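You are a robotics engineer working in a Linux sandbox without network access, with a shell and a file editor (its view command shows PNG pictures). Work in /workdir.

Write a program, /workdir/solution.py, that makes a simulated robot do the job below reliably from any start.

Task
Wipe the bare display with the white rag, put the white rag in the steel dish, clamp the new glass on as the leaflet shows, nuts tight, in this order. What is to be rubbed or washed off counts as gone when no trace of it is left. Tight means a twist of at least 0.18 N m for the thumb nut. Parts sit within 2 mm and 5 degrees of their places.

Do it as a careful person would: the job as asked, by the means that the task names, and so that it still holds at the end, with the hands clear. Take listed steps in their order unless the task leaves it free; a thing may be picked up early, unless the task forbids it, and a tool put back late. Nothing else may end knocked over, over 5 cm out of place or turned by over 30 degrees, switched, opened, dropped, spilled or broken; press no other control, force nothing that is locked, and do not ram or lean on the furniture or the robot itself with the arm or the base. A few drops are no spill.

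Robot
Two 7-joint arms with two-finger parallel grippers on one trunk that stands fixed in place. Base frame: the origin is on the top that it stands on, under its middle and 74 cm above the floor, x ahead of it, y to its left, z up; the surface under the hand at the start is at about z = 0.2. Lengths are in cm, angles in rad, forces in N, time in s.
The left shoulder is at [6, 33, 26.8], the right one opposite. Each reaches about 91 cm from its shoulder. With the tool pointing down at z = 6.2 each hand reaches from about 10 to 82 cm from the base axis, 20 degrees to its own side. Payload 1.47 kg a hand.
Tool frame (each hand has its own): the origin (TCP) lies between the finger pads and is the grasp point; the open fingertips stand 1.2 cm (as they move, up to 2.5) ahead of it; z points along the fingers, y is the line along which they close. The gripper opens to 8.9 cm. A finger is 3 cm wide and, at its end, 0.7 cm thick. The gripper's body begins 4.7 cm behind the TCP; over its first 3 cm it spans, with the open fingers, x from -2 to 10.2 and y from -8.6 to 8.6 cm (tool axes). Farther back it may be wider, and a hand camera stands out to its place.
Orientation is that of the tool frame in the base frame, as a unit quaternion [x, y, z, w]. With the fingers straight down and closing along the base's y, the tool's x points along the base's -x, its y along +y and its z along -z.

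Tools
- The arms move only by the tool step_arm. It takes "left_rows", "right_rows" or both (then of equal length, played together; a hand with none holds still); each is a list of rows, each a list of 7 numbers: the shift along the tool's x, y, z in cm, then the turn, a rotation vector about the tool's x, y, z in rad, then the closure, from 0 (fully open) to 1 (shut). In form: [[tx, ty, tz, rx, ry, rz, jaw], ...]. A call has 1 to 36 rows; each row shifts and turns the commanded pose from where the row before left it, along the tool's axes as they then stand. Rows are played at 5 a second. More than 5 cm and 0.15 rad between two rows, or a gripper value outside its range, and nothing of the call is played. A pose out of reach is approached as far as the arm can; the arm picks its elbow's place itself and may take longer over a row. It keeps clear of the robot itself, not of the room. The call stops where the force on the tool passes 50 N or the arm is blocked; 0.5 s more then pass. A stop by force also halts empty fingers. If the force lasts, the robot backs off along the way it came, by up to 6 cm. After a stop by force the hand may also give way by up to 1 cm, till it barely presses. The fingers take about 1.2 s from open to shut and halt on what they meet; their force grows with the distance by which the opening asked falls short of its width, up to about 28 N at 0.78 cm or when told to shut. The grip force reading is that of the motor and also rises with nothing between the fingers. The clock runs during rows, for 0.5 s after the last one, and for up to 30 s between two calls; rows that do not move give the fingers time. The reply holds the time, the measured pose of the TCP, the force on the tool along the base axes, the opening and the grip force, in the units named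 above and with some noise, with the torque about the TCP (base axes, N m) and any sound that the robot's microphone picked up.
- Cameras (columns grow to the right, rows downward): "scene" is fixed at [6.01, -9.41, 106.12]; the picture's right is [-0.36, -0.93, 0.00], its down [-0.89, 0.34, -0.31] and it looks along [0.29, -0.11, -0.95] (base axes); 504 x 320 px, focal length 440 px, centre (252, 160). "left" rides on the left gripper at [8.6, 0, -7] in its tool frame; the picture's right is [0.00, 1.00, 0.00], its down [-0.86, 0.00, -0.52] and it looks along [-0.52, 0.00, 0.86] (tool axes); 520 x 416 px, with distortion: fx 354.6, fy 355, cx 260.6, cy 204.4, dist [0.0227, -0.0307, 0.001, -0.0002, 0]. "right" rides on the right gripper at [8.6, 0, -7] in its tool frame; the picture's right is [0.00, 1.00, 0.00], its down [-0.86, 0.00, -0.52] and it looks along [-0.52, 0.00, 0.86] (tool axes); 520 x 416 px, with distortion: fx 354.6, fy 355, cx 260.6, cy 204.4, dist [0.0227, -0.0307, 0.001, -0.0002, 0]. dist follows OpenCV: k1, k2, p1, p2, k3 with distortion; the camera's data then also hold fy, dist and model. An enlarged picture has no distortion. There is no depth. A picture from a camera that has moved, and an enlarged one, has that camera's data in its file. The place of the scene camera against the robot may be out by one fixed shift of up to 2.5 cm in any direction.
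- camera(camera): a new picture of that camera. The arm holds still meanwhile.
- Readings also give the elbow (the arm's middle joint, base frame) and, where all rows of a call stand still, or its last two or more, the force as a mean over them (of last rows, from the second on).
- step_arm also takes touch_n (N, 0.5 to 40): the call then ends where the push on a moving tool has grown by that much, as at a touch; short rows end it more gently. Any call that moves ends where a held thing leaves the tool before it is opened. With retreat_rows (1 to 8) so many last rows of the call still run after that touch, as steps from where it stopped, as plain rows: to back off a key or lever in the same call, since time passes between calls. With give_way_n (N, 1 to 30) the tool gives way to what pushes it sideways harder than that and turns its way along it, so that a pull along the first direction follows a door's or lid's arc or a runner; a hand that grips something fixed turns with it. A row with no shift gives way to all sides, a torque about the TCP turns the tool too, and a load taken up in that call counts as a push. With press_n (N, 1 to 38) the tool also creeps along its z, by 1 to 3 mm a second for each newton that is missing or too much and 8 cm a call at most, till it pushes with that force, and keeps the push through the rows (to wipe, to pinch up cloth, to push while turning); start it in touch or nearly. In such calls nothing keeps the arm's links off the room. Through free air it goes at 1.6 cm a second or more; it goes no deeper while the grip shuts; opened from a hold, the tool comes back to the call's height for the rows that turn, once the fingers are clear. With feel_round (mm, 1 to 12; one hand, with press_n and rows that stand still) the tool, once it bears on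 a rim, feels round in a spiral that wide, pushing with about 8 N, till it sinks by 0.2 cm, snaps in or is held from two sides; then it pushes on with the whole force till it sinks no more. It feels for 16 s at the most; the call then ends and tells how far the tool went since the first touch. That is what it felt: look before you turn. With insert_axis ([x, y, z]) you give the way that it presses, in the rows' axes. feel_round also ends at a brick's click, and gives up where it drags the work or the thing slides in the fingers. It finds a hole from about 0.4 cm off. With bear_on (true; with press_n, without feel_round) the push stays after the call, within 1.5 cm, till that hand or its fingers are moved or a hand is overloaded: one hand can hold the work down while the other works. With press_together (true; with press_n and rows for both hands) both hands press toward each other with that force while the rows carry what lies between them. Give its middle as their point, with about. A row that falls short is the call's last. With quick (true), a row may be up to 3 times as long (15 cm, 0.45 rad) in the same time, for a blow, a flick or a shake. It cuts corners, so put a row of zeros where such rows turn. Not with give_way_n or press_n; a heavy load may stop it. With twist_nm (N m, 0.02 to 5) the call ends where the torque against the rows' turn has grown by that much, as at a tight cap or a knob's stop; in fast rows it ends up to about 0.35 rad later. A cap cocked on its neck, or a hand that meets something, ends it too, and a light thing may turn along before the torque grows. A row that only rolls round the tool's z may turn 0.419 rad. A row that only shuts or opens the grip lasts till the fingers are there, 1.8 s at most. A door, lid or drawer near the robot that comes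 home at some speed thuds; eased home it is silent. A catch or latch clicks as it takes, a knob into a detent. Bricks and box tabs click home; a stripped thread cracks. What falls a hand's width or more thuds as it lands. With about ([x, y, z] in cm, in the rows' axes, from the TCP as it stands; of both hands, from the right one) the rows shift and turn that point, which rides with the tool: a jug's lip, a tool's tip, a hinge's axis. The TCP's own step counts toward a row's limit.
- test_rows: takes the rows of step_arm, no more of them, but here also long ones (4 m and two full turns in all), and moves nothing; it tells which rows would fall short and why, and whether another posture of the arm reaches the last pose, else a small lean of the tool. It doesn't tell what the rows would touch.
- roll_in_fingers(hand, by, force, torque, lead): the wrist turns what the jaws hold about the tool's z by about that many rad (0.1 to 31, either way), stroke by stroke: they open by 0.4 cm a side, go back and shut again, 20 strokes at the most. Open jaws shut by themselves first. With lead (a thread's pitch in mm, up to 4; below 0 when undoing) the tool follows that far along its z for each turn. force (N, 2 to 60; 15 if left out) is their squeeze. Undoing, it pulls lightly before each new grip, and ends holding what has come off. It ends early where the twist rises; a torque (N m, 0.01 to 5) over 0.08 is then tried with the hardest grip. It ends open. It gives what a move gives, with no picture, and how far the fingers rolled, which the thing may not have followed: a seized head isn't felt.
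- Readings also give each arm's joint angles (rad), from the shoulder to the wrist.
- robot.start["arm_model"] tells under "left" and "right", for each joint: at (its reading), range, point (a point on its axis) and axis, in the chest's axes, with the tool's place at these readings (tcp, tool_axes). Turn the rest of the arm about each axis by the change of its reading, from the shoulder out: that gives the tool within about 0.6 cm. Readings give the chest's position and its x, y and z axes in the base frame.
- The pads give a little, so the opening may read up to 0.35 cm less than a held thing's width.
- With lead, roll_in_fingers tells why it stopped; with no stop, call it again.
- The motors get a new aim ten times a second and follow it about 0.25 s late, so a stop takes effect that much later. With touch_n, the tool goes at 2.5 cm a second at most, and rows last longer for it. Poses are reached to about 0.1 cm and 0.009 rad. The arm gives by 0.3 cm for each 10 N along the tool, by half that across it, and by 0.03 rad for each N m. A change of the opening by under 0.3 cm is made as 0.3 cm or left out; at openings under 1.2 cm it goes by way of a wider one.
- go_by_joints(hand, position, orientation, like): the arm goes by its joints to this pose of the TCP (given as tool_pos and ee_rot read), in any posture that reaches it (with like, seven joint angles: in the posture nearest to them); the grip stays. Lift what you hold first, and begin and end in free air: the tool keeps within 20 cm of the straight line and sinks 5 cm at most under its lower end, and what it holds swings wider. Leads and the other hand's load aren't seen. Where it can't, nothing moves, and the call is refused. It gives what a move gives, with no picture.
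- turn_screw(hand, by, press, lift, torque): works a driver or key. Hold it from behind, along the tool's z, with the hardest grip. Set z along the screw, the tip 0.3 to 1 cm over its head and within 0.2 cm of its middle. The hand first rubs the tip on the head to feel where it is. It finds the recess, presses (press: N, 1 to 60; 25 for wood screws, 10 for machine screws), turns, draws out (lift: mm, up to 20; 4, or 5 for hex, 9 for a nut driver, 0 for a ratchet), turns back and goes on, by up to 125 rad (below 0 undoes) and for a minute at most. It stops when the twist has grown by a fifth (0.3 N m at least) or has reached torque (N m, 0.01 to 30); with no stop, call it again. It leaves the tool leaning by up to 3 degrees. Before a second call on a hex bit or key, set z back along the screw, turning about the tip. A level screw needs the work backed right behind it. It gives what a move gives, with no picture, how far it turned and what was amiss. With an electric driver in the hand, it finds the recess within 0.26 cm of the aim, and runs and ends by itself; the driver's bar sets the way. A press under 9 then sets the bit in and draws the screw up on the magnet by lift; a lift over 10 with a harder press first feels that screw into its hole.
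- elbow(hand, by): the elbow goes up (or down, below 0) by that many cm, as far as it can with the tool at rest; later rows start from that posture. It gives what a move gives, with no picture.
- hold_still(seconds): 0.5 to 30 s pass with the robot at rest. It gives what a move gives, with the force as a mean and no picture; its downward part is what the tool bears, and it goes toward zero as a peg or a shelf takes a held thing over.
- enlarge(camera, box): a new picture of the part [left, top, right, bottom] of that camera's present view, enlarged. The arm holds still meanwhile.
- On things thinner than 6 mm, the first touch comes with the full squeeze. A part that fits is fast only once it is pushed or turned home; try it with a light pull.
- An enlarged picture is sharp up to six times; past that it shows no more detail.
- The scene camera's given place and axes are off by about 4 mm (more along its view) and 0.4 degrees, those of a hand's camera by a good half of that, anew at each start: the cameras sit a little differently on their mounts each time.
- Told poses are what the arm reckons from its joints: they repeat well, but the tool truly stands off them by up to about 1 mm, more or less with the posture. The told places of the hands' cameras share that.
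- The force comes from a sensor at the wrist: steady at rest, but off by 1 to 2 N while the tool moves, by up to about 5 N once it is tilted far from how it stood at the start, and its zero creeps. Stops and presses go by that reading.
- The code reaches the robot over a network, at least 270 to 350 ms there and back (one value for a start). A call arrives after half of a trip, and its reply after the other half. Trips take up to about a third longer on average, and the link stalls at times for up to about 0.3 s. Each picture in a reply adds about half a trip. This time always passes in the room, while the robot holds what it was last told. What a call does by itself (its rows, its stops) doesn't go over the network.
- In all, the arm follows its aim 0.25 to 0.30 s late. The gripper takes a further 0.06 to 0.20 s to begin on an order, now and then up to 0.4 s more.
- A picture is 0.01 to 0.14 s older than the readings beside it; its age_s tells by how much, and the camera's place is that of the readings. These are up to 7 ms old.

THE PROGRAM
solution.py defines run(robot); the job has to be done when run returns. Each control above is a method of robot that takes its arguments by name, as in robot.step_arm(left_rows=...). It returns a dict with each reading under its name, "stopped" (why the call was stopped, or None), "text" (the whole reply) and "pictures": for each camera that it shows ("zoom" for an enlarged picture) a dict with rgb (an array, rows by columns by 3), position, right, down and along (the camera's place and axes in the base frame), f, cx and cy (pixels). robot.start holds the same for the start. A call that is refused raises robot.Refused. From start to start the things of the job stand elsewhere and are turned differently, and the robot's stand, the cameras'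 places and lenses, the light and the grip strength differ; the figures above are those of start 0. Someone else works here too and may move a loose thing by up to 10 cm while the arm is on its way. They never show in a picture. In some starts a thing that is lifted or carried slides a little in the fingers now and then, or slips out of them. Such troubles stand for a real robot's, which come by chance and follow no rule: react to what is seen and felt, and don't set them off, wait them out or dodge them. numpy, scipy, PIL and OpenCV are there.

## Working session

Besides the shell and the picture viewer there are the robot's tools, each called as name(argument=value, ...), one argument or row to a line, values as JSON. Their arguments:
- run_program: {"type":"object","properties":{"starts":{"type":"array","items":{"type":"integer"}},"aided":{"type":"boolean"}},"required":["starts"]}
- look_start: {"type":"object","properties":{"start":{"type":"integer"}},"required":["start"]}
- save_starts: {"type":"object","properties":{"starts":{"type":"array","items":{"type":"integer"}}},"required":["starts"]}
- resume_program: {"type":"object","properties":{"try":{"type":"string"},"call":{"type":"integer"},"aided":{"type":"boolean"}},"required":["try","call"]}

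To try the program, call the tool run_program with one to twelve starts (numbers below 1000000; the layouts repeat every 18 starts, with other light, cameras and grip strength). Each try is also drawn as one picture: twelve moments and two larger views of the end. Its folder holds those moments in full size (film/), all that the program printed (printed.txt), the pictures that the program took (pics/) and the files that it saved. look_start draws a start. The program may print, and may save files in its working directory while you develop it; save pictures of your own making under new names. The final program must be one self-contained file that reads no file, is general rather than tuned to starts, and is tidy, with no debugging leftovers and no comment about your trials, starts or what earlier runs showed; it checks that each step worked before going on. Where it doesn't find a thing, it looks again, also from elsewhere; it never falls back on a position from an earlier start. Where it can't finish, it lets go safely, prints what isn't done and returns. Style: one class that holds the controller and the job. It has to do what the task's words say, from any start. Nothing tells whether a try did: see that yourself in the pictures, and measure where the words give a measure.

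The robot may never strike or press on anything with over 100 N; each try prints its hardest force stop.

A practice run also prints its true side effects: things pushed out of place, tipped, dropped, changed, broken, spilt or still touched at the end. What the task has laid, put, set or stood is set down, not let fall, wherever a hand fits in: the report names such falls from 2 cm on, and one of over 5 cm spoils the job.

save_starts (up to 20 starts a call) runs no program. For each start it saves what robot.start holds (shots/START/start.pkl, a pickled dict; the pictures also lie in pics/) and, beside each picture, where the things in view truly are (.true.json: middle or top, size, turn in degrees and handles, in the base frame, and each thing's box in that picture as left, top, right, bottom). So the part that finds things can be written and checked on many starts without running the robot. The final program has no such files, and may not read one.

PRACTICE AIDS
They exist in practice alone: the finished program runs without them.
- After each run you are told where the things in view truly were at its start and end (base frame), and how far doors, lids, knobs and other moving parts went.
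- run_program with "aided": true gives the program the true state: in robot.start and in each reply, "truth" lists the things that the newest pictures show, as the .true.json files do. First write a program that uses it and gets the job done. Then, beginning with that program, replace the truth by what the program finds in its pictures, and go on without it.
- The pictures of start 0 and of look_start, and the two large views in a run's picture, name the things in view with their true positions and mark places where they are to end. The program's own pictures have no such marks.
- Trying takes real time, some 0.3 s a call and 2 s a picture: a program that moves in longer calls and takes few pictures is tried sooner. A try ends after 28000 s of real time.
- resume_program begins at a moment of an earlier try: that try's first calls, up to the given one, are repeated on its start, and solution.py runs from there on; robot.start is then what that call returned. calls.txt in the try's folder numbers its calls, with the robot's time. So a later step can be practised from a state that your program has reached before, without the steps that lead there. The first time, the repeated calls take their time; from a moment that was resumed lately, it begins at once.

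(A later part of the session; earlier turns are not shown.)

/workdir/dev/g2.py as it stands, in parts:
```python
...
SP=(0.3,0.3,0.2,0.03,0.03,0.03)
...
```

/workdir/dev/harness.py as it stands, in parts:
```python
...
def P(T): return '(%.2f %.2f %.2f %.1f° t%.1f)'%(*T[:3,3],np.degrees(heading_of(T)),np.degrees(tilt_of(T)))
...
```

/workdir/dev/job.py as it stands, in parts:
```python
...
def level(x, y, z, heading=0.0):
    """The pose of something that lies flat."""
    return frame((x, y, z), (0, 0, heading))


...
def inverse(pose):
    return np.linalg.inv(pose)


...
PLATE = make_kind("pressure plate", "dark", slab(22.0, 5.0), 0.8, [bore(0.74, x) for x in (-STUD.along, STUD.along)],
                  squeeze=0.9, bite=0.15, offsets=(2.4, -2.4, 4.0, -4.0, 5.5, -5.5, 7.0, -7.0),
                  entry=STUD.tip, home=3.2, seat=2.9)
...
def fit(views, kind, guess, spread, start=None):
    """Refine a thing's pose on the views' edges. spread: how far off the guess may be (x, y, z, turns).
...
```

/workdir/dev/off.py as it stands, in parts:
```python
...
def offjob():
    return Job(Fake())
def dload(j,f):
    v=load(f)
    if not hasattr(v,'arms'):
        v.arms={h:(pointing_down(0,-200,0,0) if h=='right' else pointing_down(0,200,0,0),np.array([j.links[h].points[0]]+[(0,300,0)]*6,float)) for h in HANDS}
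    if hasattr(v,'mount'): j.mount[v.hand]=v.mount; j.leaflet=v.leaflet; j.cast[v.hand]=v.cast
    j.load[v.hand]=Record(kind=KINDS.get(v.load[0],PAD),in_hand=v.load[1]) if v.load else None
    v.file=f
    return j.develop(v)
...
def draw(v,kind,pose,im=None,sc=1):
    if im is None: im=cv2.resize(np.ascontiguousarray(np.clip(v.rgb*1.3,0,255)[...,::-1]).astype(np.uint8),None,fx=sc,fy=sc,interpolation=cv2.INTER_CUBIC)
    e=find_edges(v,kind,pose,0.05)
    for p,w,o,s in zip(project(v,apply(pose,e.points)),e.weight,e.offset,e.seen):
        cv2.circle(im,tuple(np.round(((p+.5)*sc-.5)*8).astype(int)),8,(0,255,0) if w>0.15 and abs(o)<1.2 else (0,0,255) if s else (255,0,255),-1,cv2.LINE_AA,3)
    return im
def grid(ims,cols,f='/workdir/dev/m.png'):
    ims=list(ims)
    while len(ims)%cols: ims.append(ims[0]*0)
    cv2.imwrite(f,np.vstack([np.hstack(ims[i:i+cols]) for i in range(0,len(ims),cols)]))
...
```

run_program(
  starts=[557,570,571,572,573,574,575,576,577,578,579,580],
  aided=true,
)

```text
start 557: the program ran to its end; ended at 365 s after 203 calls; force stops 0; side effects: none; picture: runs/043_start557/film.png
truly, at the start (base frame, cm): white rag middle [38.9, -31.4, 1.5], its own corners [[40.5, -28.7, 2.2], [41.4, -29.4, 1.6], [41.2, -29.4, 1.0], [39.9, -29.1, 0.5]], 31% lying open; bare display middle [19.5, -3.3, 1.5], turned -31.0 degrees; dish top [41.5, -19.8, 0.6], turned -90.0 degrees; end guide middle [41.9, -43.8, 0.8], turned -18.0 degrees; cover glass middle [25.1, 6.1, 1.4], turned -31.0 degrees; silicone pad middle [33.0, -43.2, 0.6], turned -86.0 degrees; pressure plate middle [19.4, -61.4, 0.6], turned 166.0 degrees; nylon washer middle [50.3, -60.1, 0.5], turned 61.0 degrees; nylon washer middle [40.2, -60.0, 0.5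], turned 155.0 degrees; thumb nut middle [30.2, 15.9, 0.9], turned 10.0 degrees; thumb nut middle [31.8, -12.1, 0.9], turned 9.0 degrees; steel dish middle [41.5, -19.8, 1.3], turned -90.0 degrees; glass rest middle [22.6, 1.8, 0.8], turned -121.0 degrees; leaflet middle [58.9, -28.2, 13.5], turned -87.0 degrees
truly, at the end (base frame, cm): white rag middle [38.9, -31.4, 1.5], its own corners [[40.5, -28.7, 2.2], [41.4, -29.4, 1.6], [41.2, -29.4, 1.0], [39.9, -29.1, 0.5]], 31% lying open; bare display middle [28.0, -25.0, 1.9], turned -90.0 degrees; dish top [41.5, -19.8, 0.6], turned -90.0 degrees; end guide middle [28.0, -31.5, 2.0], turned -90.0 degrees; silicone pad middle [28.0, -24.9, 2.6], turned -90.0 degrees; pressure plate middle [28.0, -25.1, 3.3], turned 90.0 degrees; thumb nut middle [28.0, -15.4, 5.5], turned -95.0 degrees; thumb nut middle [28.0, -34.6, 5.5], turned 10.0 degrees
The job is done.

start 570: the program ran to its end; ended at 486 s after 251 calls; force stops 0; side effects: none; picture: runs/043_start570/film.png
truly, at the start (base frame, cm): white rag middle [38.9, -21.3, 1.5], its own corners [[40.6, -18.7, 2.2], [41.4, -19.4, 1.6], [41.2, -19.4, 1.0], [39.9, -19.1, 0.5]], 31% lying open; bare display middle [24.4, 1.8, 1.5], turned 17.0 degrees; dish top [41.5, -9.8, 0.6], turned -90.0 degrees; end guide middle [47.1, -45.8, 0.8], turned 50.0 degrees; cover glass middle [21.3, 12.3, 1.4], turned 17.0 degrees; silicone pad middle [35.6, -36.0, 0.6], turned -113.0 degrees; pressure plate middle [24.7, -41.1, 0.6], turned -86.0 degrees; nylon washer middle [45.4, -21.3, 0.5], turned 80.0 degrees; nylon washer middle [39.3, -26.1, 0.5], turned -143.0 degrees; thumb nut middle [19.3, -18.8, 0.8], turned 79.0 degrees; thumb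 nut middle [45.1, 1.0, 0.9], turned -46.0 degrees; glass rest middle [22.7, 7.5, 0.8], turned -73.0 degrees; steel dish middle [41.5, -9.8, 1.3], turned -90.0 degrees; leaflet middle [63.0, -8.0, 13.5], turned -80.0 degrees
truly, at the end (base frame, cm): white rag middle [38.9, -21.3, 1.5], its own corners [[40.6, -18.7, 2.2], [41.4, -19.4, 1.6], [41.2, -19.4, 1.0], [39.9, -19.1, 0.5]], 31% lying open; bare display middle [28.0, -15.0, 1.9], turned -90.0 degrees; dish top [41.5, -9.8, 0.6], turned -90.0 degrees; end guide middle [28.0, -21.6, 2.0], turned -90.0 degrees; cover glass middle [28.0, -15.0, 2.2], turned 90.0 degrees; silicone pad middle [28.0, -15.0, 2.6], turned -90.0 degrees; pressure plate middle [28.0, -14.9, 3.3], turned -90.0 degrees; thumb nut middle [28.0, -24.6, 5.5], turned 157.0 degrees; thumb nut middle [28.0, -5.4, 5.5], turned -91.0 degrees; stock carton middle [65.1, 36.4, 7.5], turned 3.0 degrees; stock carton middle [65.3, 36.7, 4.5], turned 0.0 degrees; stock carton middle [65.5, 37.0, 1.5], turned -2.0 degrees
Mishap: the display slipped out of the fingers.
Mishap: the glass does not sit in its place.
Mishap: the nut hangs askew in the fingers.
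The job is done.

start 571: the program ran to its end; ended at 414 s after 224 calls; force stops 0; side effects: none; picture: runs/043_start571/film.png
truly, at the start (base frame, cm): white rag middle [33.9, -26.4, 1.5], its own corners [[35.5, -23.7, 2.2], [36.4, -24.4, 1.6], [36.2, -24.4, 1.0], [34.9, -24.1, 0.5]], 31% lying open; bare display middle [17.8, 0.0, 1.5], turned 12.0 degrees; dish top [36.5, -14.8, 0.6], turned -90.0 degrees; end guide middle [36.7, -34.2, 0.8], turned 88.0 degrees; cover glass middle [15.5, 10.7, 1.4], turned 12.0 degrees; silicone pad middle [37.4, -56.5, 0.6], turned 94.0 degrees; pressure plate middle [17.2, -48.2, 0.6], turned -100.0 degrees; nylon washer middle [26.2, -54.5, 0.5], turned -86.0 degrees; nylon washer middle [31.4, -45.3, 0.5], turned -173.0 degrees; thumb nut middle [34.7, 22.3, 0.9], turned -3.0 degrees; thumb nut middle [14.7, -17.3, 0.9], turned -105.0 degrees; steel dish middle [36.5, -14.8, 1.3], turned -90.0 degrees; leaflet middle [55.9, -32.8, 13.5], turned -92.0 degrees; glass rest middle [16.5, 5.8, 0.8], turned -78.0 degrees; stock carton middle [60.1, 31.4, 7.5], turned 3.0 degrees; stock carton middle [60.3, 31.7, 4.5], turned 0.0 degrees
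truly, at the end (base frame, cm): white rag middle [33.9, -26.4, 1.5], its own corners [[35.5, -23.7, 2.2], [36.4, -24.4, 1.6], [36.2, -24.4, 1.0], [34.9, -24.1, 0.5]], 31% lying open; dish top [36.5, -14.8, 0.6], turned -90.0 degrees; end guide middle [23.0, -26.6, 2.0], turned -90.0 degrees; silicone pad middle [23.0, -20.0, 2.6], turned 90.0 degrees; pressure plate middle [23.0, -20.0, 3.3], turned -90.0 degrees; nylon washer middle [23.0, -10.3, 4.0], turned -158.0 degrees; thumb nut middle [23.0, -10.4, 5.5], turned 131.0 degrees; thumb nut middle [23.0, -29.6, 5.5], turned -1.0 degrees; stock carton middle [60.1, 31.4, 7.5], turned 3.0 degrees; stock carton middle [60.3, 31.7, 4.5], turned 0.0 degrees; stock carton middle [60.5, 32.0, 1.5], turned -2.0 degrees
Mishap: the nut hangs askew in the fingers.
The job is done.

start 572: the program ran to its end; ended at 416 s after 217 calls; force stops 0; side effects: none; picture: runs/043_start572/film.png
truly, at the start (base frame, cm): white rag middle [33.9, -21.4, 1.5], its own corners [[35.6, -18.7, 2.2], [36.4, -19.4, 1.6], [36.2, -19.4, 1.0], [34.9, -19.1, 0.5]], 31% lying open; bare display middle [28.3, 7.0, 1.5], turned 31.0 degrees; dish top [36.1, -10.9, 0.6], turned -18.0 degrees; end guide middle [39.8, -43.7, 0.8], turned -175.0 degrees; cover glass middle [22.6, 16.4, 1.4], turned 31.0 degrees; silicone pad middle [27.3, -40.3, 0.6], turned -94.0 degrees; pressure plate middle [18.0, -47.8, 0.6], turned -87.0 degrees; nylon washer middle [17.0, -2.6, 0.5], turned -121.0 degrees; nylon washer middle [38.3, -53.1, 0.5], turned -129.0 degrees; thumb nut middle [14.8, -15.6, 0.9], turned -29.0 degrees; thumb nut middle [44.6, 6.3, 0.9], turned -127.0 degrees; leaflet middle [59.5, -13.7, 13.5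], turned -93.0 degrees; steel dish middle [36.1, -10.9, 1.3], turned -18.0 degrees; glass rest middle [25.2, 12.1, 0.8], turned -59.0 degrees; stock carton middle [60.1, 36.4, 7.5], turned 3.0 degrees
truly, at the end (base frame, cm): white rag middle [33.9, -21.4, 1.5], its own corners [[35.6, -18.7, 2.2], [36.4, -19.4, 1.6], [36.2, -19.4, 1.0], [34.9, -19.1, 0.5]], 31% lying open; bare display middle [23.1, -15.0, 1.9], turned -90.0 degrees; dish top [36.1, -10.9, 0.6], turned -18.0 degrees; end guide middle [23.0, -21.6, 2.0], turned -90.0 degrees; silicone pad middle [23.1, -15.0, 2.6], turned -90.0 degrees; pressure plate middle [23.0, -14.9, 3.3], turned -90.0 degrees; nylon washer middle [23.0, -5.4, 4.0], turned 28.0 degrees; thumb nut middle [23.0, -24.6, 5.5], turned -125.0 degrees; thumb nut middle [23.0, -5.4, 5.5], turned 172.0 degrees; stock carton middle [60.1, 36.4, 7.5], turned 3.0 degrees; stock carton middle [60.3, 36.7, 4.5], turned 0.0 degrees; stock carton middle [60.5, 37.0, 1.5], turned -2.0 degrees; glass rest middle [25.2, 12.1, 0.8], turned -59.0 degrees
Mishap: the nut hangs askew in the fingers.
The job is done.

start 573: the program ran to its end; ended at 516 s after 255 calls; force stops 0; side effects: none; picture: runs/043_start573/film.png
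truly, at the start (base frame, cm): white rag middle [38.9, -26.3, 1.5], its own corners [[40.6, -23.7, 2.2], [41.4, -24.4, 1.6], [41.2, -24.4, 1.0], [39.9, -24.1, 0.5]], 31% lying open; bare display middle [26.7, -0.6, 1.5], turned -13.0 degrees; dish top [41.5, -14.8, 0.6], turned -90.0 degrees; end guide middle [46.0, -61.6, 0.8], turned -14.0 degrees; cover glass middle [29.3, 10.1, 1.4], turned -13.0 degrees; silicone pad middle [41.4, -42.4, 0.6], turned 31.0 degrees; pressure plate middle [23.0, -48.8, 0.6], turned -118.0 degrees; nylon washer middle [40.6, -31.6, 0.5], turned 1.0 degrees; nylon washer middle [27.6, -63.5, 0.4], turned 55.0 degrees; thumb nut middle [47.6, -2.9, 0.9], turned 118.0 degrees; thumb nut middle [53.4, 0.3, 0.9], turned 134.0 degrees; steel dish middle [41.5, -14.8, 1.3], turned -90.0 degrees; glass rest middle [28.1, 5.2, 0.8], turned -103.0 degrees; leaflet middle [62.5, -25.6, 13.5], turned -94.0 degrees; stock carton middle [65.1, 31.4, 7.5], turned 3.0 degrees; stock carton middle [65.3, 31.7, 4.5], turned 0.0 degrees
truly, at the end (base frame, cm): white rag middle [38.9, -26.3, 1.5], its own corners [[40.6, -23.7, 2.2], [41.4, -24.4, 1.6], [41.2, -24.4, 1.0], [39.9, -24.1, 0.5]], 31% lying open; dish top [41.5, -14.8, 0.6], turned -90.0 degrees; end guide middle [28.0, -26.6, 2.0], turned -90.0 degrees; cover glass middle [28.0, -20.1, 2.2], turned -90.0 degrees; silicone pad middle [28.0, -20.2, 2.6], turned 90.0 degrees; pressure plate middle [28.0, -20.0, 3.3], turned -90.0 degrees; nylon washer middle [28.0, -10.4, 4.0], turned 1.0 degrees; thumb nut middle [28.0, -29.6, 5.5], turned 104.0 degrees; thumb nut middle [28.0, -10.4, 5.5], turned 116.0 degrees; stock carton middle [65.1, 31.4, 7.5], turned 3.0 degrees; stock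 carton middle [65.3, 31.7, 4.5], turned 0.0 degrees
Mishap: the washer hangs askew in the fingers.
Mishap: the nut slipped out of the fingers.
The job is done.

start 574: the program ran to its end; ended at 848 s after 372 calls; force stops 0; side effects: none; picture: runs/043_start574/film.png
truly, at the start (base frame, cm): white rag middle [38.9, -21.4, 1.5], its own corners [[40.6, -18.7, 2.2], [41.4, -19.4, 1.6], [41.2, -19.4, 1.0], [39.9, -19.1, 0.5]], 31% lying open; bare display middle [19.6, 3.1, 1.4], turned 3.0 degrees; dish top [41.5, -9.8, 0.6], turned -90.0 degrees; end guide middle [29.0, -53.7, 0.8], turned 104.0 degrees; cover glass middle [19.1, 14.1, 1.3], turned 3.0 degrees; silicone pad middle [29.5, -42.3, 0.6], turned -101.0 degrees; pressure plate middle [20.0, -42.8, 0.6], turned -85.0 degrees; nylon washer middle [32.0, 6.1, 0.5], turned 7.0 degrees; nylon washer middle [38.4, -31.4, 0.5], turned 49.0 degrees; thumb nut middle [50.7, 5.0, 0.9], turned -113.0 degrees; thumb nut middle [35.0, 13.0, 0.9], turned -165.0 degrees; steel dish middle [41.5, -9.8, 1.3], turned -90.0 degrees; glass rest middle [19.4, 9.1, 0.7], turned -87.0 degrees; leaflet middle [62.7, -26.5, 13.5], turned -104.0 degrees
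truly, at the end (base frame, cm): white rag middle [38.9, -21.4, 1.5], its own corners [[40.6, -18.7, 2.2], [41.4, -19.4, 1.6], [41.2, -19.4, 1.0], [39.9, -19.1, 0.5]], 31% lying open; dish top [41.5, -9.8, 0.6], turned -90.0 degrees; end guide middle [28.0, -21.5, 2.0], turned -90.0 degrees; cover glass middle [28.0, -15.0, 2.2], turned 90.0 degrees; silicone pad middle [28.1, -14.9, 2.6], turned -90.0 degrees; pressure plate middle [28.0, -15.0, 3.3], turned -90.0 degrees; nylon washer middle [28.0, -5.4, 4.0], turned -69.0 degrees; thumb nut middle [28.0, -24.6, 5.5], turned 22.0 degrees; thumb nut middle [28.0, -5.4, 5.5], turned 103.0 degrees; stock carton middle [65.1, 36.4, 7.5], turned 3.0 degrees; stock carton middle [65.3, 36.7, 4.5], turned 0.0 degrees; stock carton middle [65.5, 37.0, 1.5], turned -2.0 degrees
Mishap: the pressure plate does not sit in its place.
Mishap: the pressure plate was not found.
Mishap: the nut slipped out of the fingers.
The job is done.

start 575: the program ran to its end; ended at 378 s after 202 calls; force stops 0; side effects: none; picture: runs/043_start575/film.png
truly, at the start (base frame, cm): white rag middle [38.9, -31.4, 1.5], its own corners [[40.5, -28.7, 2.2], [41.4, -29.4, 1.6], [41.2, -29.4, 1.0], [39.9, -29.1, 0.5]], 31% lying open; bare display middle [19.5, -3.3, 1.5], turned -31.0 degrees; dish top [41.5, -19.8, 0.6], turned -90.0 degrees; end guide middle [41.9, -43.8, 0.8], turned -18.0 degrees; cover glass middle [25.1, 6.1, 1.4], turned -31.0 degrees; silicone pad middle [33.0, -43.2, 0.6], turned -86.0 degrees; pressure plate middle [19.4, -61.4, 0.6], turned 166.0 degrees; nylon washer middle [50.3, -60.1, 0.5], turned 61.0 degrees; nylon washer middle [40.2, -60.0, 0.5], turned 155.0 degrees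; thumb nut middle [30.2, 15.9, 0.9], turned 10.0 degrees; thumb nut middle [31.8, -12.1, 0.9], turned 9.0 degrees; steel dish middle [41.5, -19.8, 1.3], turned -90.0 degrees; leaflet middle [58.9, -28.2, 13.5], turned -87.0 degrees; glass rest middle [22.6, 1.8, 0.8], turned -121.0 degrees; stock carton middle [65.1, 26.4, 7.5], turned 3.0 degrees; stock carton middle [65.3, 26.7, 4.5], turned 0.0 degrees
truly, at the end (base frame, cm): white rag middle [38.9, -31.4, 1.5], its own corners [[40.5, -28.7, 2.2], [41.4, -29.4, 1.6], [41.2, -29.4, 1.0], [39.9, -29.1, 0.5]], 31% lying open; bare display middle [28.0, -25.0, 1.9], turned -90.0 degrees; dish top [41.5, -19.8, 0.6], turned -90.0 degrees; end guide middle [28.0, -31.6, 2.0], turned -90.0 degrees; silicone pad middle [28.1, -25.0, 2.6], turned -90.0 degrees; pressure plate middle [28.1, -24.9, 3.3], turned 90.0 degrees; thumb nut middle [28.0, -15.4, 5.5], turned -78.0 degrees; thumb nut middle [28.0, -34.6, 5.5], turned 10.0 degrees
The job is done.

start 576: the program ran to its end; ended at 1002 s after 426 calls; force stops 0; side effects: none; picture: runs/043_start576/film.png
truly, at the start (base frame, cm): white rag middle [38.9, -31.4, 1.5], its own corners [[40.5, -28.7, 2.2], [41.4, -29.4, 1.6], [41.2, -29.4, 1.0], [39.9, -29.1, 0.5]], 31% lying open; bare display middle [25.2, -6.4, 1.5], turned -3.0 degrees; dish top [41.5, -19.8, 0.6], turned -90.0 degrees; end guide middle [29.3, -68.9, 0.7], turned 98.0 degrees; cover glass middle [25.8, 4.6, 1.4], turned -3.0 degrees; silicone pad middle [39.5, -45.8, 0.6], turned 40.0 degrees; pressure plate middle [19.2, -51.3, 0.6], turned 13.0 degrees; nylon washer middle [39.6, -36.8, 0.5], turned -12.0 degrees; nylon washer middle [34.6, -54.9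, 0.5], turned 113.0 degrees; thumb nut middle [47.2, -4.2, 0.9], turned 62.0 degrees; thumb nut middle [42.7, 9.1, 0.9], turned -75.0 degrees; steel dish middle [41.5, -19.8, 1.3], turned -90.0 degrees; glass rest middle [25.6, -0.4, 0.8], turned -93.0 degrees; stock carton middle [65.1, 26.4, 7.5], turned 3.0 degrees; stock carton middle [65.3, 26.7, 4.5], turned 0.0 degrees; leaflet middle [61.4, -36.8, 13.5], turned -101.0 degrees
truly, at the end (base frame, cm): white rag middle [38.9, -31.4, 1.5], its own corners [[40.5, -28.7, 2.2], [41.4, -29.4, 1.6], [41.2, -29.4, 1.0], [39.9, -29.1, 0.5]], 31% lying open; dish top [41.5, -19.8, 0.6], turned -90.0 degrees; end guide middle [28.0, -31.6, 2.0], turned -90.0 degrees; silicone pad middle [28.0, -25.1, 2.6], turned 90.0 degrees; pressure plate middle [28.0, -25.1, 3.3], turned 90.0 degrees; nylon washer middle [28.0, -15.4, 4.0], turned -12.0 degrees; thumb nut middle [28.0, -34.6, 5.5], turned 68.0 degrees; thumb nut middle [28.0, -15.4, 5.5], turned 113.0 degrees
Mishap: the pressure plate does not sit in its place.
Mishap: the pressure plate was not found.
Mishap: the right arm could not get to its place.
Mishap: the nut slipped out of the fingers.
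The job is done.

start 577: the program ran to its end; ended at 436 s after 222 calls; force stops 0; side effects: none; picture: runs/043_start577/film.png
truly, at the start (base frame, cm): white rag middle [38.9, -26.4, 1.5], its own corners [[40.5, -23.7, 2.2], [41.4, -24.4, 1.6], [41.2, -24.4, 1.0], [39.9, -24.1, 0.5]], 31% lying open; bare display middle [27.8, 4.2, 1.5], turned -7.0 degrees; dish top [41.5, -14.8, 0.6], turned -90.0 degrees; end guide middle [29.4, -52.3, 0.8], turned -50.0 degrees; cover glass middle [29.2, 15.1, 1.4], turned -7.0 degrees; silicone pad middle [44.2, -38.4, 0.6], turned -108.0 degrees; pressure plate middle [19.9, -42.8, 0.6], turned -97.0 degrees; nylon washer middle [52.5, -52.1, 0.5], turned 175.0 degrees; nylon washer middle [36.5, -57.0, 0.5], turned 56.0 degrees; thumb nut middle [40.3, 7.3, 0.9], turned -169.0 degrees; thumb nut middle [45.6, -4.8, 0.9], turned -149.0 degrees; steel dish middle [41.5, -14.8, 1.3], turned -90.0 degrees; glass rest middle [28.6, 10.1, 0.8], turned -97.0 degrees; leaflet middle [64.0, -27.3, 13.5], turned -98.0 degrees; stock carton middle [65.1, 31.4, 7.5], turned 3.0 degrees; stock carton middle [65.3, 31.7, 4.5], turned 0.0 degrees
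truly, at the end (base frame, cm): white rag middle [38.9, -26.4, 1.5], its own corners [[40.5, -23.7, 2.2], [41.4, -24.4, 1.6], [41.2, -24.4, 1.0], [39.9, -24.1, 0.5]], 31% lying open; bare display middle [28.0, -20.1, 1.9], turned -90.0 degrees; dish top [41.5, -14.8, 0.6], turned -90.0 degrees; silicone pad middle [28.1, -19.9, 2.6], turned -90.0 degrees; pressure plate middle [28.0, -20.0, 3.3], turned -90.0 degrees; thumb nut middle [28.0, -10.4, 5.5], turned 112.0 degrees; stock carton middle [65.1, 31.4, 7.5], turned 3.0 degrees; glass rest middle [28.6, 10.1, 0.8], turned -97.0 degrees; stock carton middle [65.3, 31.7, 4.5], turned 0.0 degrees
Mishap: the washer slipped out of the fingers.
The job is done.

start 578: the program ran to its end; ended at 497 s after 258 calls; force stops 0; side effects: none; picture: runs/043_start578/film.png
truly, at the start (base frame, cm): white rag middle [38.9, -26.4, 1.5], its own corners [[40.5, -23.7, 2.2], [41.4, -24.4, 1.6], [41.2, -24.4, 1.0], [39.9, -24.1, 0.5]], 31% lying open; bare display middle [35.2, -1.9, 1.5], turned 10.0 degrees; dish top [43.8, -14.9, 0.6], turned 91.0 degrees; end guide middle [33.5, -56.5, 0.8], turned -88.0 degrees; cover glass middle [33.2, 8.9, 1.4], turned 10.0 degrees; silicone pad middle [37.1, -40.1, 0.6], turned -91.0 degrees; pressure plate middle [21.6, -49.5, 0.6], turned -107.0 degrees; nylon washer middle [49.0, -32.2, 0.5], turned 99.0 degrees; thumb nut middle [46.5, -4.2, 0.9], turned 55.0 degrees; thumb nut middle [20.2, -12.3, 0.9], turned 162.0 degrees; glass rest middle [34.1, 4.0, 0.8], turned -80.0 degrees; steel dish middle [43.8, -14.9, 1.3], turned 91.0 degrees
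truly, at the end (base frame, cm): white rag middle [38.9, -26.4, 1.5], its own corners [[40.5, -23.7, 2.2], [41.4, -24.4, 1.6], [41.2, -24.4, 1.0], [39.9, -24.1, 0.5]], 31% lying open; bare display middle [28.0, -20.0, 1.9], turned -90.0 degrees; dish top [43.8, -14.9, 0.6], turned 91.0 degrees; end guide middle [28.0, -26.5, 2.0], turned -90.0 degrees; cover glass middle [28.0, -20.0, 2.2], turned 90.0 degrees; silicone pad middle [28.1, -20.1, 2.6], turned -90.0 degrees; pressure plate middle [28.0, -19.9, 3.3], turned -90.0 degrees; nylon washer middle [28.0, -29.5, 4.0], turned 81.0 degrees; nylon washer middle [28.0, -10.4, 4.0], turned 54.0 degrees; thumb nut middle [28.0, -10.4, 5.5], turned 15.0 degrees; thumb nut middle [28.0, -29.6, 5.5], turned 66.0 degrees
Mishap: the end guide slipped out of the fingers.
Mishap: the end guide slipped out of the fingers.
Mishap: the pad slipped out of the fingers.
The job is done.

start 579: the program ran to its end; ended at 372 s after 198 calls; force stops 0; side effects: none; picture: runs/043_start579/film.png
truly, at the start (base frame, cm): white rag middle [38.9, -26.3, 1.5], its own corners [[40.6, -23.7, 2.2], [41.4, -24.4, 1.6], [41.2, -24.4, 1.0], [39.9, -24.1, 0.5]], 31% lying open; bare display middle [30.9, 2.0, 1.5], turned 15.0 degrees; dish top [42.5, -16.5, 0.6], turned 175.0 degrees; end guide middle [31.0, -55.4, 0.8], turned -175.0 degrees; cover glass middle [28.0, 12.6, 1.4], turned 15.0 degrees; silicone pad middle [35.2, -41.1, 0.6], turned -68.0 degrees; pressure plate middle [21.7, -45.0, 0.6], turned -90.0 degrees; nylon washer middle [42.0, -7.1, 0.5], turned -74.0 degrees; nylon washer middle [47.0, -25.6, 0.5], turned -15.0 degrees; thumb nut middle [45.0, -35.9, 0.9], turned 165.0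 degrees; thumb nut middle [46.1, 0.9, 0.9], turned -15.0 degrees; glass rest middle [29.3, 7.8, 0.8], turned -75.0 degrees; steel dish middle [42.5, -16.5, 1.3], turned 175.0 degrees; leaflet middle [63.2, -24.7, 13.5], turned -83.0 degrees; stock carton middle [65.1, 31.4, 7.5], turned 3.0 degrees
truly, at the end (base frame, cm): white rag middle [38.9, -26.3, 1.5], its own corners [[40.6, -23.7, 2.2], [41.4, -24.4, 1.6], [41.2, -24.4, 1.0], [39.9, -24.1, 0.5]], 31% lying open; bare display middle [28.0, -20.0, 1.9], turned -90.0 degrees; dish top [42.5, -16.5, 0.6], turned 175.0 degrees; silicone pad middle [28.1, -20.0, 2.6], turned -90.0 degrees; pressure plate middle [28.0, -20.0, 3.3], turned -90.0 degrees; nylon washer middle [28.0, -10.4, 4.0], turned -118.0 degrees; nylon washer middle [28.0, -29.6, 4.0], turned -1.0 degrees; thumb nut middle [28.0, -10.4, 5.5], turned -74.0 degrees
The job is done.

start 580: the program ran to its end; ended at 432 s after 227 calls; force stops 0; side effects: none; picture: runs/043_start580/film.png
truly, at the start (base frame, cm): white rag middle [38.9, -31.3, 1.5], its own corners [[40.6, -28.7, 2.2], [41.4, -29.4, 1.6], [41.2, -29.4, 1.0], [39.9, -29.1, 0.5]], 31% lying open; bare display middle [20.9, -7.5, 1.5], turned -4.0 degrees; dish top [41.5, -19.8, 0.6], turned -90.0 degrees; end guide middle [42.7, -59.5, 0.8], turned -178.0 degrees; cover glass middle [21.8, 3.4, 1.4], turned -4.0 degrees; silicone pad middle [40.4, -43.2, 0.6], turned 169.0 degrees; pressure plate middle [20.1, -56.4, 0.6], turned 10.0 degrees; nylon washer middle [26.3, -67.6, 0.5], turned -171.0 degrees; nylon washer middle [45.2, -67.3, 0.5], turned 40.0 degrees; thumb nut middle [19.1, -19.7, 0.7], turned 140.0 degrees; thumb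 nut middle [41.8, 7.6, 0.9], turned 42.0 degrees; steel dish middle [41.5, -19.8, 1.3], turned -90.0 degrees; leaflet middle [62.8, -18.5, 13.5], turned -90.0 degrees; glass rest middle [21.4, -1.6, 0.8], turned -94.0 degrees
truly, at the end (base frame, cm): white rag middle [38.9, -31.3, 1.5], its own corners [[40.6, -28.7, 2.2], [41.4, -29.4, 1.6], [41.2, -29.4, 1.0], [39.9, -29.1, 0.5]], 31% lying open; bare display middle [28.0, -25.0, 1.9], turned -90.0 degrees; dish top [41.5, -19.8, 0.6], turned -90.0 degrees; end guide middle [28.0, -31.5, 2.0], turned -89.0 degrees; silicone pad middle [28.1, -25.0, 2.6], turned 90.0 degrees; pressure plate middle [28.0, -25.1, 3.3], turned 90.0 degrees; thumb nut middle [28.0, -34.6, 5.5], turned 79.0 degrees; thumb nut middle [28.0, -15.4, 5.5], turned -49.0 degrees
Mishap: the pressure plate does not sit in its place.
The job is done.
```

```bash
cd /workdir/runs; for s in 574 576 580; do echo "--- $s"; awk '/== place_on_jig plate/{p=1} /== place_on_jig washer/{p=0} p' 043_start$s/log.txt | cut -c1-190 | head -48; done; echo; grep -h "sits" 043_*/log.txt | grep -v True | cut -c1-150
```

```text
--- 574
[ 257.6|  343] == place_on_jig plate #9
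[ 262.0|  349]   confirm 31 pressure plate True (20.13 -42.82 0.18 94.7° t0.4) 0.74+0.94/0.92  TRUE [20.0, -42.8] [0.2, 1.0] y-85.0 t0
[ 262.0|  349]   take ('right', 'folded') (19.84 -40.44 2.49 94.2° t0.0) open 6.4 merit 1.10 off 2.4 FEEL 
[ 270.0|  356]   lower to 1.92 touch 2.21 
[ 272.7|  359]   grip 4.99 23.3 (20.03 -40.48 2.46 94.8° t0.2) [1.3, 0.6, 2.9]
[ 274.4|  363]   hold 32 (0.13 -0.10 0.12 -0.1° t0.2) 0.90/0.60 at (20.22 -42.62 7.45 94.7° t0.5) TRUE [20.1, -42.7] [7.5, 8.3] y-85.0 t0
[ 280.7|  374]   hold 33 (0.03 0.00 0.03 0.2° t0.2) 0.94/0.62 at (28.06 -14.90 6.26 90.2° t0.2) TRUE [28.0, -15.0] [6.3, 7.1] y-90.0 t0
[ 287.3|  382]   lower to 4.71 touch 5.23 part 2.90
[ 290.2|  386]   sits 34 False (-0.01 -0.05 0.46 0.2° t2.4) 0.61/0.92 TRUE [28.1, -15.0] [2.9, 3.7] y-90.0 t0
Mishap: the pressure plate does not sit in its place.
[ 299.3|  402]   examine 36 pressure plate False (28.11 -14.94 3.36 90.3° t2.4)   TRUE [28.1, -15.0] [2.9, 3.7] y-90.0 t0
[ 329.2|  441]   examine 40 pressure plate False (28.11 -14.94 3.36 90.3° t2.4)   TRUE [28.1, -15.0] [2.9, 3.7] y-90.0 t0
[ 362.7|  480]   examine 43 pressure plate False (28.11 -14.94 3.36 90.3° t2.4)   TRUE [28.1, -15.0] [2.9, 3.7] y-90.0 t0
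[ 434.6|  571]   examine 50 pressure plate False (28.11 -14.94 3.36 90.3° t2.4)   TRUE [28.1, -15.0] [2.9, 3.7] y-90.0 t0
[ 556.0|  706]   examine 64 pressure plate False (28.11 -14.94 3.36 90.3° t2.4)   TRUE [28.1, -15.0] [2.9, 3.7] y-90.0 t0
[ 556.0|  707]   examine 64 pressure plate False (28.11 -14.94 3.36 90.3° t2.4)   TRUE [28.1, -15.0] [2.9, 3.7] y-90.0 t0
Mishap: the pressure plate was not found.
[ 572.0|  727]   examine 66 pressure plate False (28.11 -14.94 3.36 90.3° t2.4) 0.64+0.73/1.00 0.64+0.73/1.00 0.64+0.72/1.00  TRUE [28.1, -15.0] [2.9, 3.7] y-90.0 t0
[ 592.3|  751]   examine 69 pressure plate True (28.15 -14.89 2.87 90.1° t0.0) 0.68+0.76/1.00 0.63+0.76/1.00 0.63+0.76/1.00  TRUE [28.1, -15.0] [2.9, 3.7] y-90.0 t0
[ 601.9|  760]   verify 70 False (28.14 -14.82 2.89 90.2° t0.2) 0.59/0.92
[ 619.2|  781]   examine 72 pressure plate True (28.15 -14.91 2.89 90.1° t0.0) 0.73+0.75/1.00 0.68+0.76/1.00 0.68+0.76/1.00  TRUE [28.1, -15.0] [2.9, 3.7] y-90.0 t0
[ 638.3|  799]   take ('right', 'folded') (28.15 -17.29 5.31 -89.9° t0.0) open 6.4 merit 2.59 off 2.4 FEEL 
[ 647.3|  808]   grip 4.99 23.9 (28.06 -17.35 5.28 -89.8° t0.3) [-2.6, 0.6, 0.7]
[ 648.8|  812]   hold 73 (0.03 -0.08 0.08 -0.1° t0.4) 0.94/0.58 at (28.22 -14.88 7.38 90.1° t0.4) TRUE [28.2, -15.0] [7.4, 8.3] y-90.0 t0
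[ 651.9|  817]   hold 74 (0.12 0.01 -0.05 0.0° t0.3) 0.79/0.66 at (28.05 -14.87 6.19 90.1° t0.3) TRUE [28.0, -15.1] [6.2, 7.1] y-90.0 t0
[ 657.8|  823]   lower to 4.76 touch 5.97 part 3.56
[ 661.1|  828]    STOPPED step_arm stopped in row 3 (right hand): it sank and bears again, or is held from two sides; the commanded pose is now the measured one
[ 661.1|  828]    FELT {'the right tool went since the first touch': [-0.03, 0.07, -0.67]}
[ 663.8|  832]   sits 75 True (0.12 -0.01 -0.05 0.2° t0.1) 0.85/0.92 TRUE [28.0, -15.0] [2.9, 3.7] y-90.0 t0
--- 576
[ 212.9|  289] == place_on_jig plate #9
[ 218.3|  295]   confirm 28 pressure plate True (19.39 -51.35 0.18 13.2° t0.3) 0.85+0.89/0.92  TRUE [19.2, -51.3] [0.0, 1.2] y13.0 t1
[ 218.3|  295]   take ('right', 'folded') (16.88 -52.10 2.41 -167.0° t0.0) open 6.4 merit 2.99 off 2.4  
[ 227.1|  303]   grip 5.0 24.8 (17.04 -51.90 2.41 -166.9° t0.3) [0.6, 0.7, -0.3]
[ 228.8|  307]   hold 29 (-0.26 -0.11 0.17 0.0° t0.8) 0.93/0.56 at (19.17 -51.50 7.62 13.1° t0.7) TRUE [19.2, -51.4] [7.5, 8.6] y13.0 t1
[ 233.4|  315]   hold 30 (-0.00 0.16 -0.06 0.1° t0.0) 0.95/0.56 at (27.74 -25.11 6.16 89.9° t0.2) TRUE [27.8, -25.0] [6.2, 7.0] y90.0 t0
[ 240.0|  323]   lower to 4.69 touch 5.26 part 2.94
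[ 243.0|  327]   sits 31 False (-0.03 -0.02 0.48 -0.1° t2.4) 0.64/0.91 TRUE [28.0, -25.0] [2.9, 3.7] y90.0 t0
Mishap: the pressure plate does not sit in its place.
[ 255.4|  345]   examine 33 pressure plate False (27.98 -25.13 3.38 89.8° t2.4)   TRUE [28.0, -25.0] [2.9, 3.7] y90.0 t0
[ 274.1|  368]   examine 36 pressure plate False (27.98 -25.13 3.38 89.8° t2.4)   TRUE [28.0, -25.0] [2.9, 3.7] y90.0 t0
[ 321.4|  432]   examine 43 pressure plate False (27.98 -25.13 3.38 89.8° t2.4)   TRUE [28.0, -25.0] [2.9, 3.7] y90.0 t0
[ 321.4|  434]   examine 43 pressure plate False (27.98 -25.13 3.38 89.8° t2.4)   TRUE [28.0, -25.0] [2.9, 3.7] y90.0 t0
[ 374.9|  497]   examine 49 pressure plate False (27.98 -25.13 3.38 89.8° t2.4)   TRUE [28.0, -25.0] [2.9, 3.7] y90.0 t0
[ 425.1|  562]   examine 55 pressure plate False (27.98 -25.13 3.38 89.8° t2.4)   TRUE [28.0, -25.0] [2.9, 3.7] y90.0 t0
Mishap: the pressure plate was not found.
[ 507.9|  658]   examine 63 pressure plate True (28.00 -25.07 2.86 89.8° t0.0) 0.73+0.79/1.00 0.68+0.80/1.00 0.68+0.80/1.00  TRUE [28.0, -25.0] [2.9, 3.7] y90.0 t0
[ 517.7|  668]   verify 64 False (28.03 -25.01 2.92 89.8° t0.2) 0.58/0.92
[ 542.1|  698]   examine 66 pressure plate False (28.00 -25.07 2.86 89.8° t0.0) 0.67+0.72/0.92 0.67+0.72/0.92  TRUE [28.0, -25.0] [2.9, 3.7] y90.0 t0
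[ 567.1|  724]   examine 69 pressure plate True (28.00 -25.11 2.91 89.9° t0.0) 0.70+0.73/0.87 0.65+0.72/0.87  TRUE [28.0, -25.0] [2.9, 3.7] y90.0 t0
[ 586.3|  740]   take ('right', 'upright') (28.00 -27.47 5.31 -90.2° t0.0) open 6.4 merit 2.43 off 2.4 FEEL 
[ 595.1|  749]   grip 5.0 25.3 (27.99 -27.52 5.35 -90.2° t0.2) [1.1, 0.1, 0.2]
[ 596.6|  752]   hold 70 (0.02 0.04 -0.00 -0.1° t0.1) 0.88/0.57 at (27.96 -25.08 7.34 89.8° t0.1) TRUE [28.0, -25.0] [7.3, 8.2] y90.0 t0
[ 600.0|  756]   hold 71 (0.07 0.03 0.03 0.0° t0.1) 0.83/0.65 at (27.91 -25.05 6.22 89.8° t0.1) TRUE [27.9, -25.0] [6.2, 7.1] y90.0 t0
[ 606.8|  765]   lower to 4.83 touch 5.38 part 2.95
[ 609.5|  769]   sits 72 True (0.08 -0.07 0.04 -0.1° t0.2) 0.72/0.92 TRUE [28.0, -25.1] [2.9, 3.7] y90.0 t0
--- 580
[ 211.5|  287] == place_on_jig plate #9
[ 218.9|  295]   confirm 28 pressure plate True (20.18 -56.47 0.21 9.6° t0.2) 0.85+0.97/0.91  TRUE [20.1, -56.4] [0.2, 1.0] y10.0 t0
[ 218.9|  295]   take ('right', 'folded') (17.66 -56.73 2.41 -170.4° t0.0) open 6.4 merit 2.69 off 2.4  
[ 227.8|  303]   grip 4.99 20.1 (17.83 -56.86 2.63 -170.4° t0.0) [0.0, 0.7, 0.2]
[ 229.5|  307]   hold 29 (0.02 -0.08 -0.05 0.1° t0.2) 0.97/0.56 at (20.18 -56.55 7.41 9.7° t0.2) TRUE [20.1, -56.5] [7.4, 8.3] y10.0 t0
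[ 235.9|  316]   hold 30 (-0.12 0.03 -0.05 0.0° t0.2) 0.96/0.56 at (27.99 -25.24 6.21 90.0° t0.2) TRUE [28.0, -25.2] [6.2, 7.1] y90.0 t0
[ 242.6|  324]   lower to 4.85 touch 5.40 part 2.89
[ 245.7|  329]   sits 31 False (0.01 0.00 0.48 -0.2° t2.8) 0.71/0.91 TRUE [28.0, -25.0] [2.9, 3.7] y90.0 t0
Mishap: the pressure plate does not sit in its place.
[ 258.6|  348]   examine 33 pressure plate True (28.08 -25.16 2.86 90.0° t0.0) 0.77+0.72/1.00 0.72+0.72/1.00  TRUE [28.0, -25.0] [2.9, 3.7] y90.0 t0
[ 267.5|  356]   verify 34 True (28.05 -24.98 2.85 89.9° t0.2) 0.73/0.91
[ 267.5|  356]   take ('right', 'folded') (28.08 -27.56 5.31 -90.0° t0.0) open 6.4 merit 2.52 off 2.4 FEEL 
[ 277.5|  366]   grip 4.99 21.1 (28.08 -27.57 5.26 -90.0° t0.3) [-1.0, 0.0, 0.0]
[ 279.0|  370]   hold 35 (0.13 -0.02 0.02 0.0° t0.5) 1.00/0.55 at (28.15 -25.04 7.41 89.9° t0.5) TRUE [28.1, -25.0] [7.4, 8.3] y90.0 t0
[ 282.6|  376]   hold 36 (-0.05 0.04 0.02 -0.1° t0.6) 0.98/0.55 at (27.99 -25.12 6.25 89.9° t0.5) TRUE [28.0, -25.1] [6.3, 7.1] y90.0 t0
[ 289.4|  384]   lower to 4.78 touch 5.29 part 2.89
[ 292.5|  389]   sits 37 True (0.09 -0.03 -0.05 0.0° t0.4) 0.81/0.91 TRUE [28.0, -25.1] [2.9, 3.7] y90.0 t0

[ 216.4|  292]   sits 27 False (-0.06 0.15 0.22 -0.9° t2.2) 1.00/1.00 TRUE [27.9, -15.1] [2.1, 2.8] y89.0 t2
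[ 290.2|  386]   sits 34 False (-0.01 -0.05 0.46 0.2° t2.4) 0.61/0.92 TRUE [28.1, -15.0] [2.9, 3.7] y-90.0 t0
[ 243.0|  327]   sits 31 False (-0.03 -0.02 0.48 -0.1° t2.4) 0.64/0.91 TRUE [28.0, -25.0] [2.9, 3.7] y90.0 t0
[ 245.7|  329]   sits 31 False (0.01 0.00 0.48 -0.2° t2.8) 0.71/0.91 TRUE [28.0, -25.0] [2.9, 3.7] y90.0 t0
```

```bash
cd /workdir/dev; cat > g4.py <<'EOF'
from g2 import *
ims=[]
for key in ('043_start574/v034','043_start576/v031','043_start580/v031','043_start574/v066'):
    kind=PLATE; j=offjob(); f=glob.glob('/workdir/runs/'+key+'*')[0]; v=dload(j,f); goal=v.jig@level(0,0,kind.seat)
    a=fit([v],kind,goal,SP); print(key,a.support,P(inverse(goal)@a.pose)); ims.append(draw(v,kind,a.pose,sc=2))
grid(ims,2)
EOF
python3 g4.py
```

```text
043_start574/v034 0.6193548387096774 (-0.07 -0.04 -0.00 0.1° t0.1)
043_start576/v031 0.577922077922078 (0.08 -0.03 0.02 -0.0° t0.3)
043_start580/v031 0.6928104575163399 (0.09 -0.02 -0.04 -0.0° t0.3)
043_start574/v066 0.7380952380952381 (0.02 -0.02 -0.08 0.0° t1.1)
```

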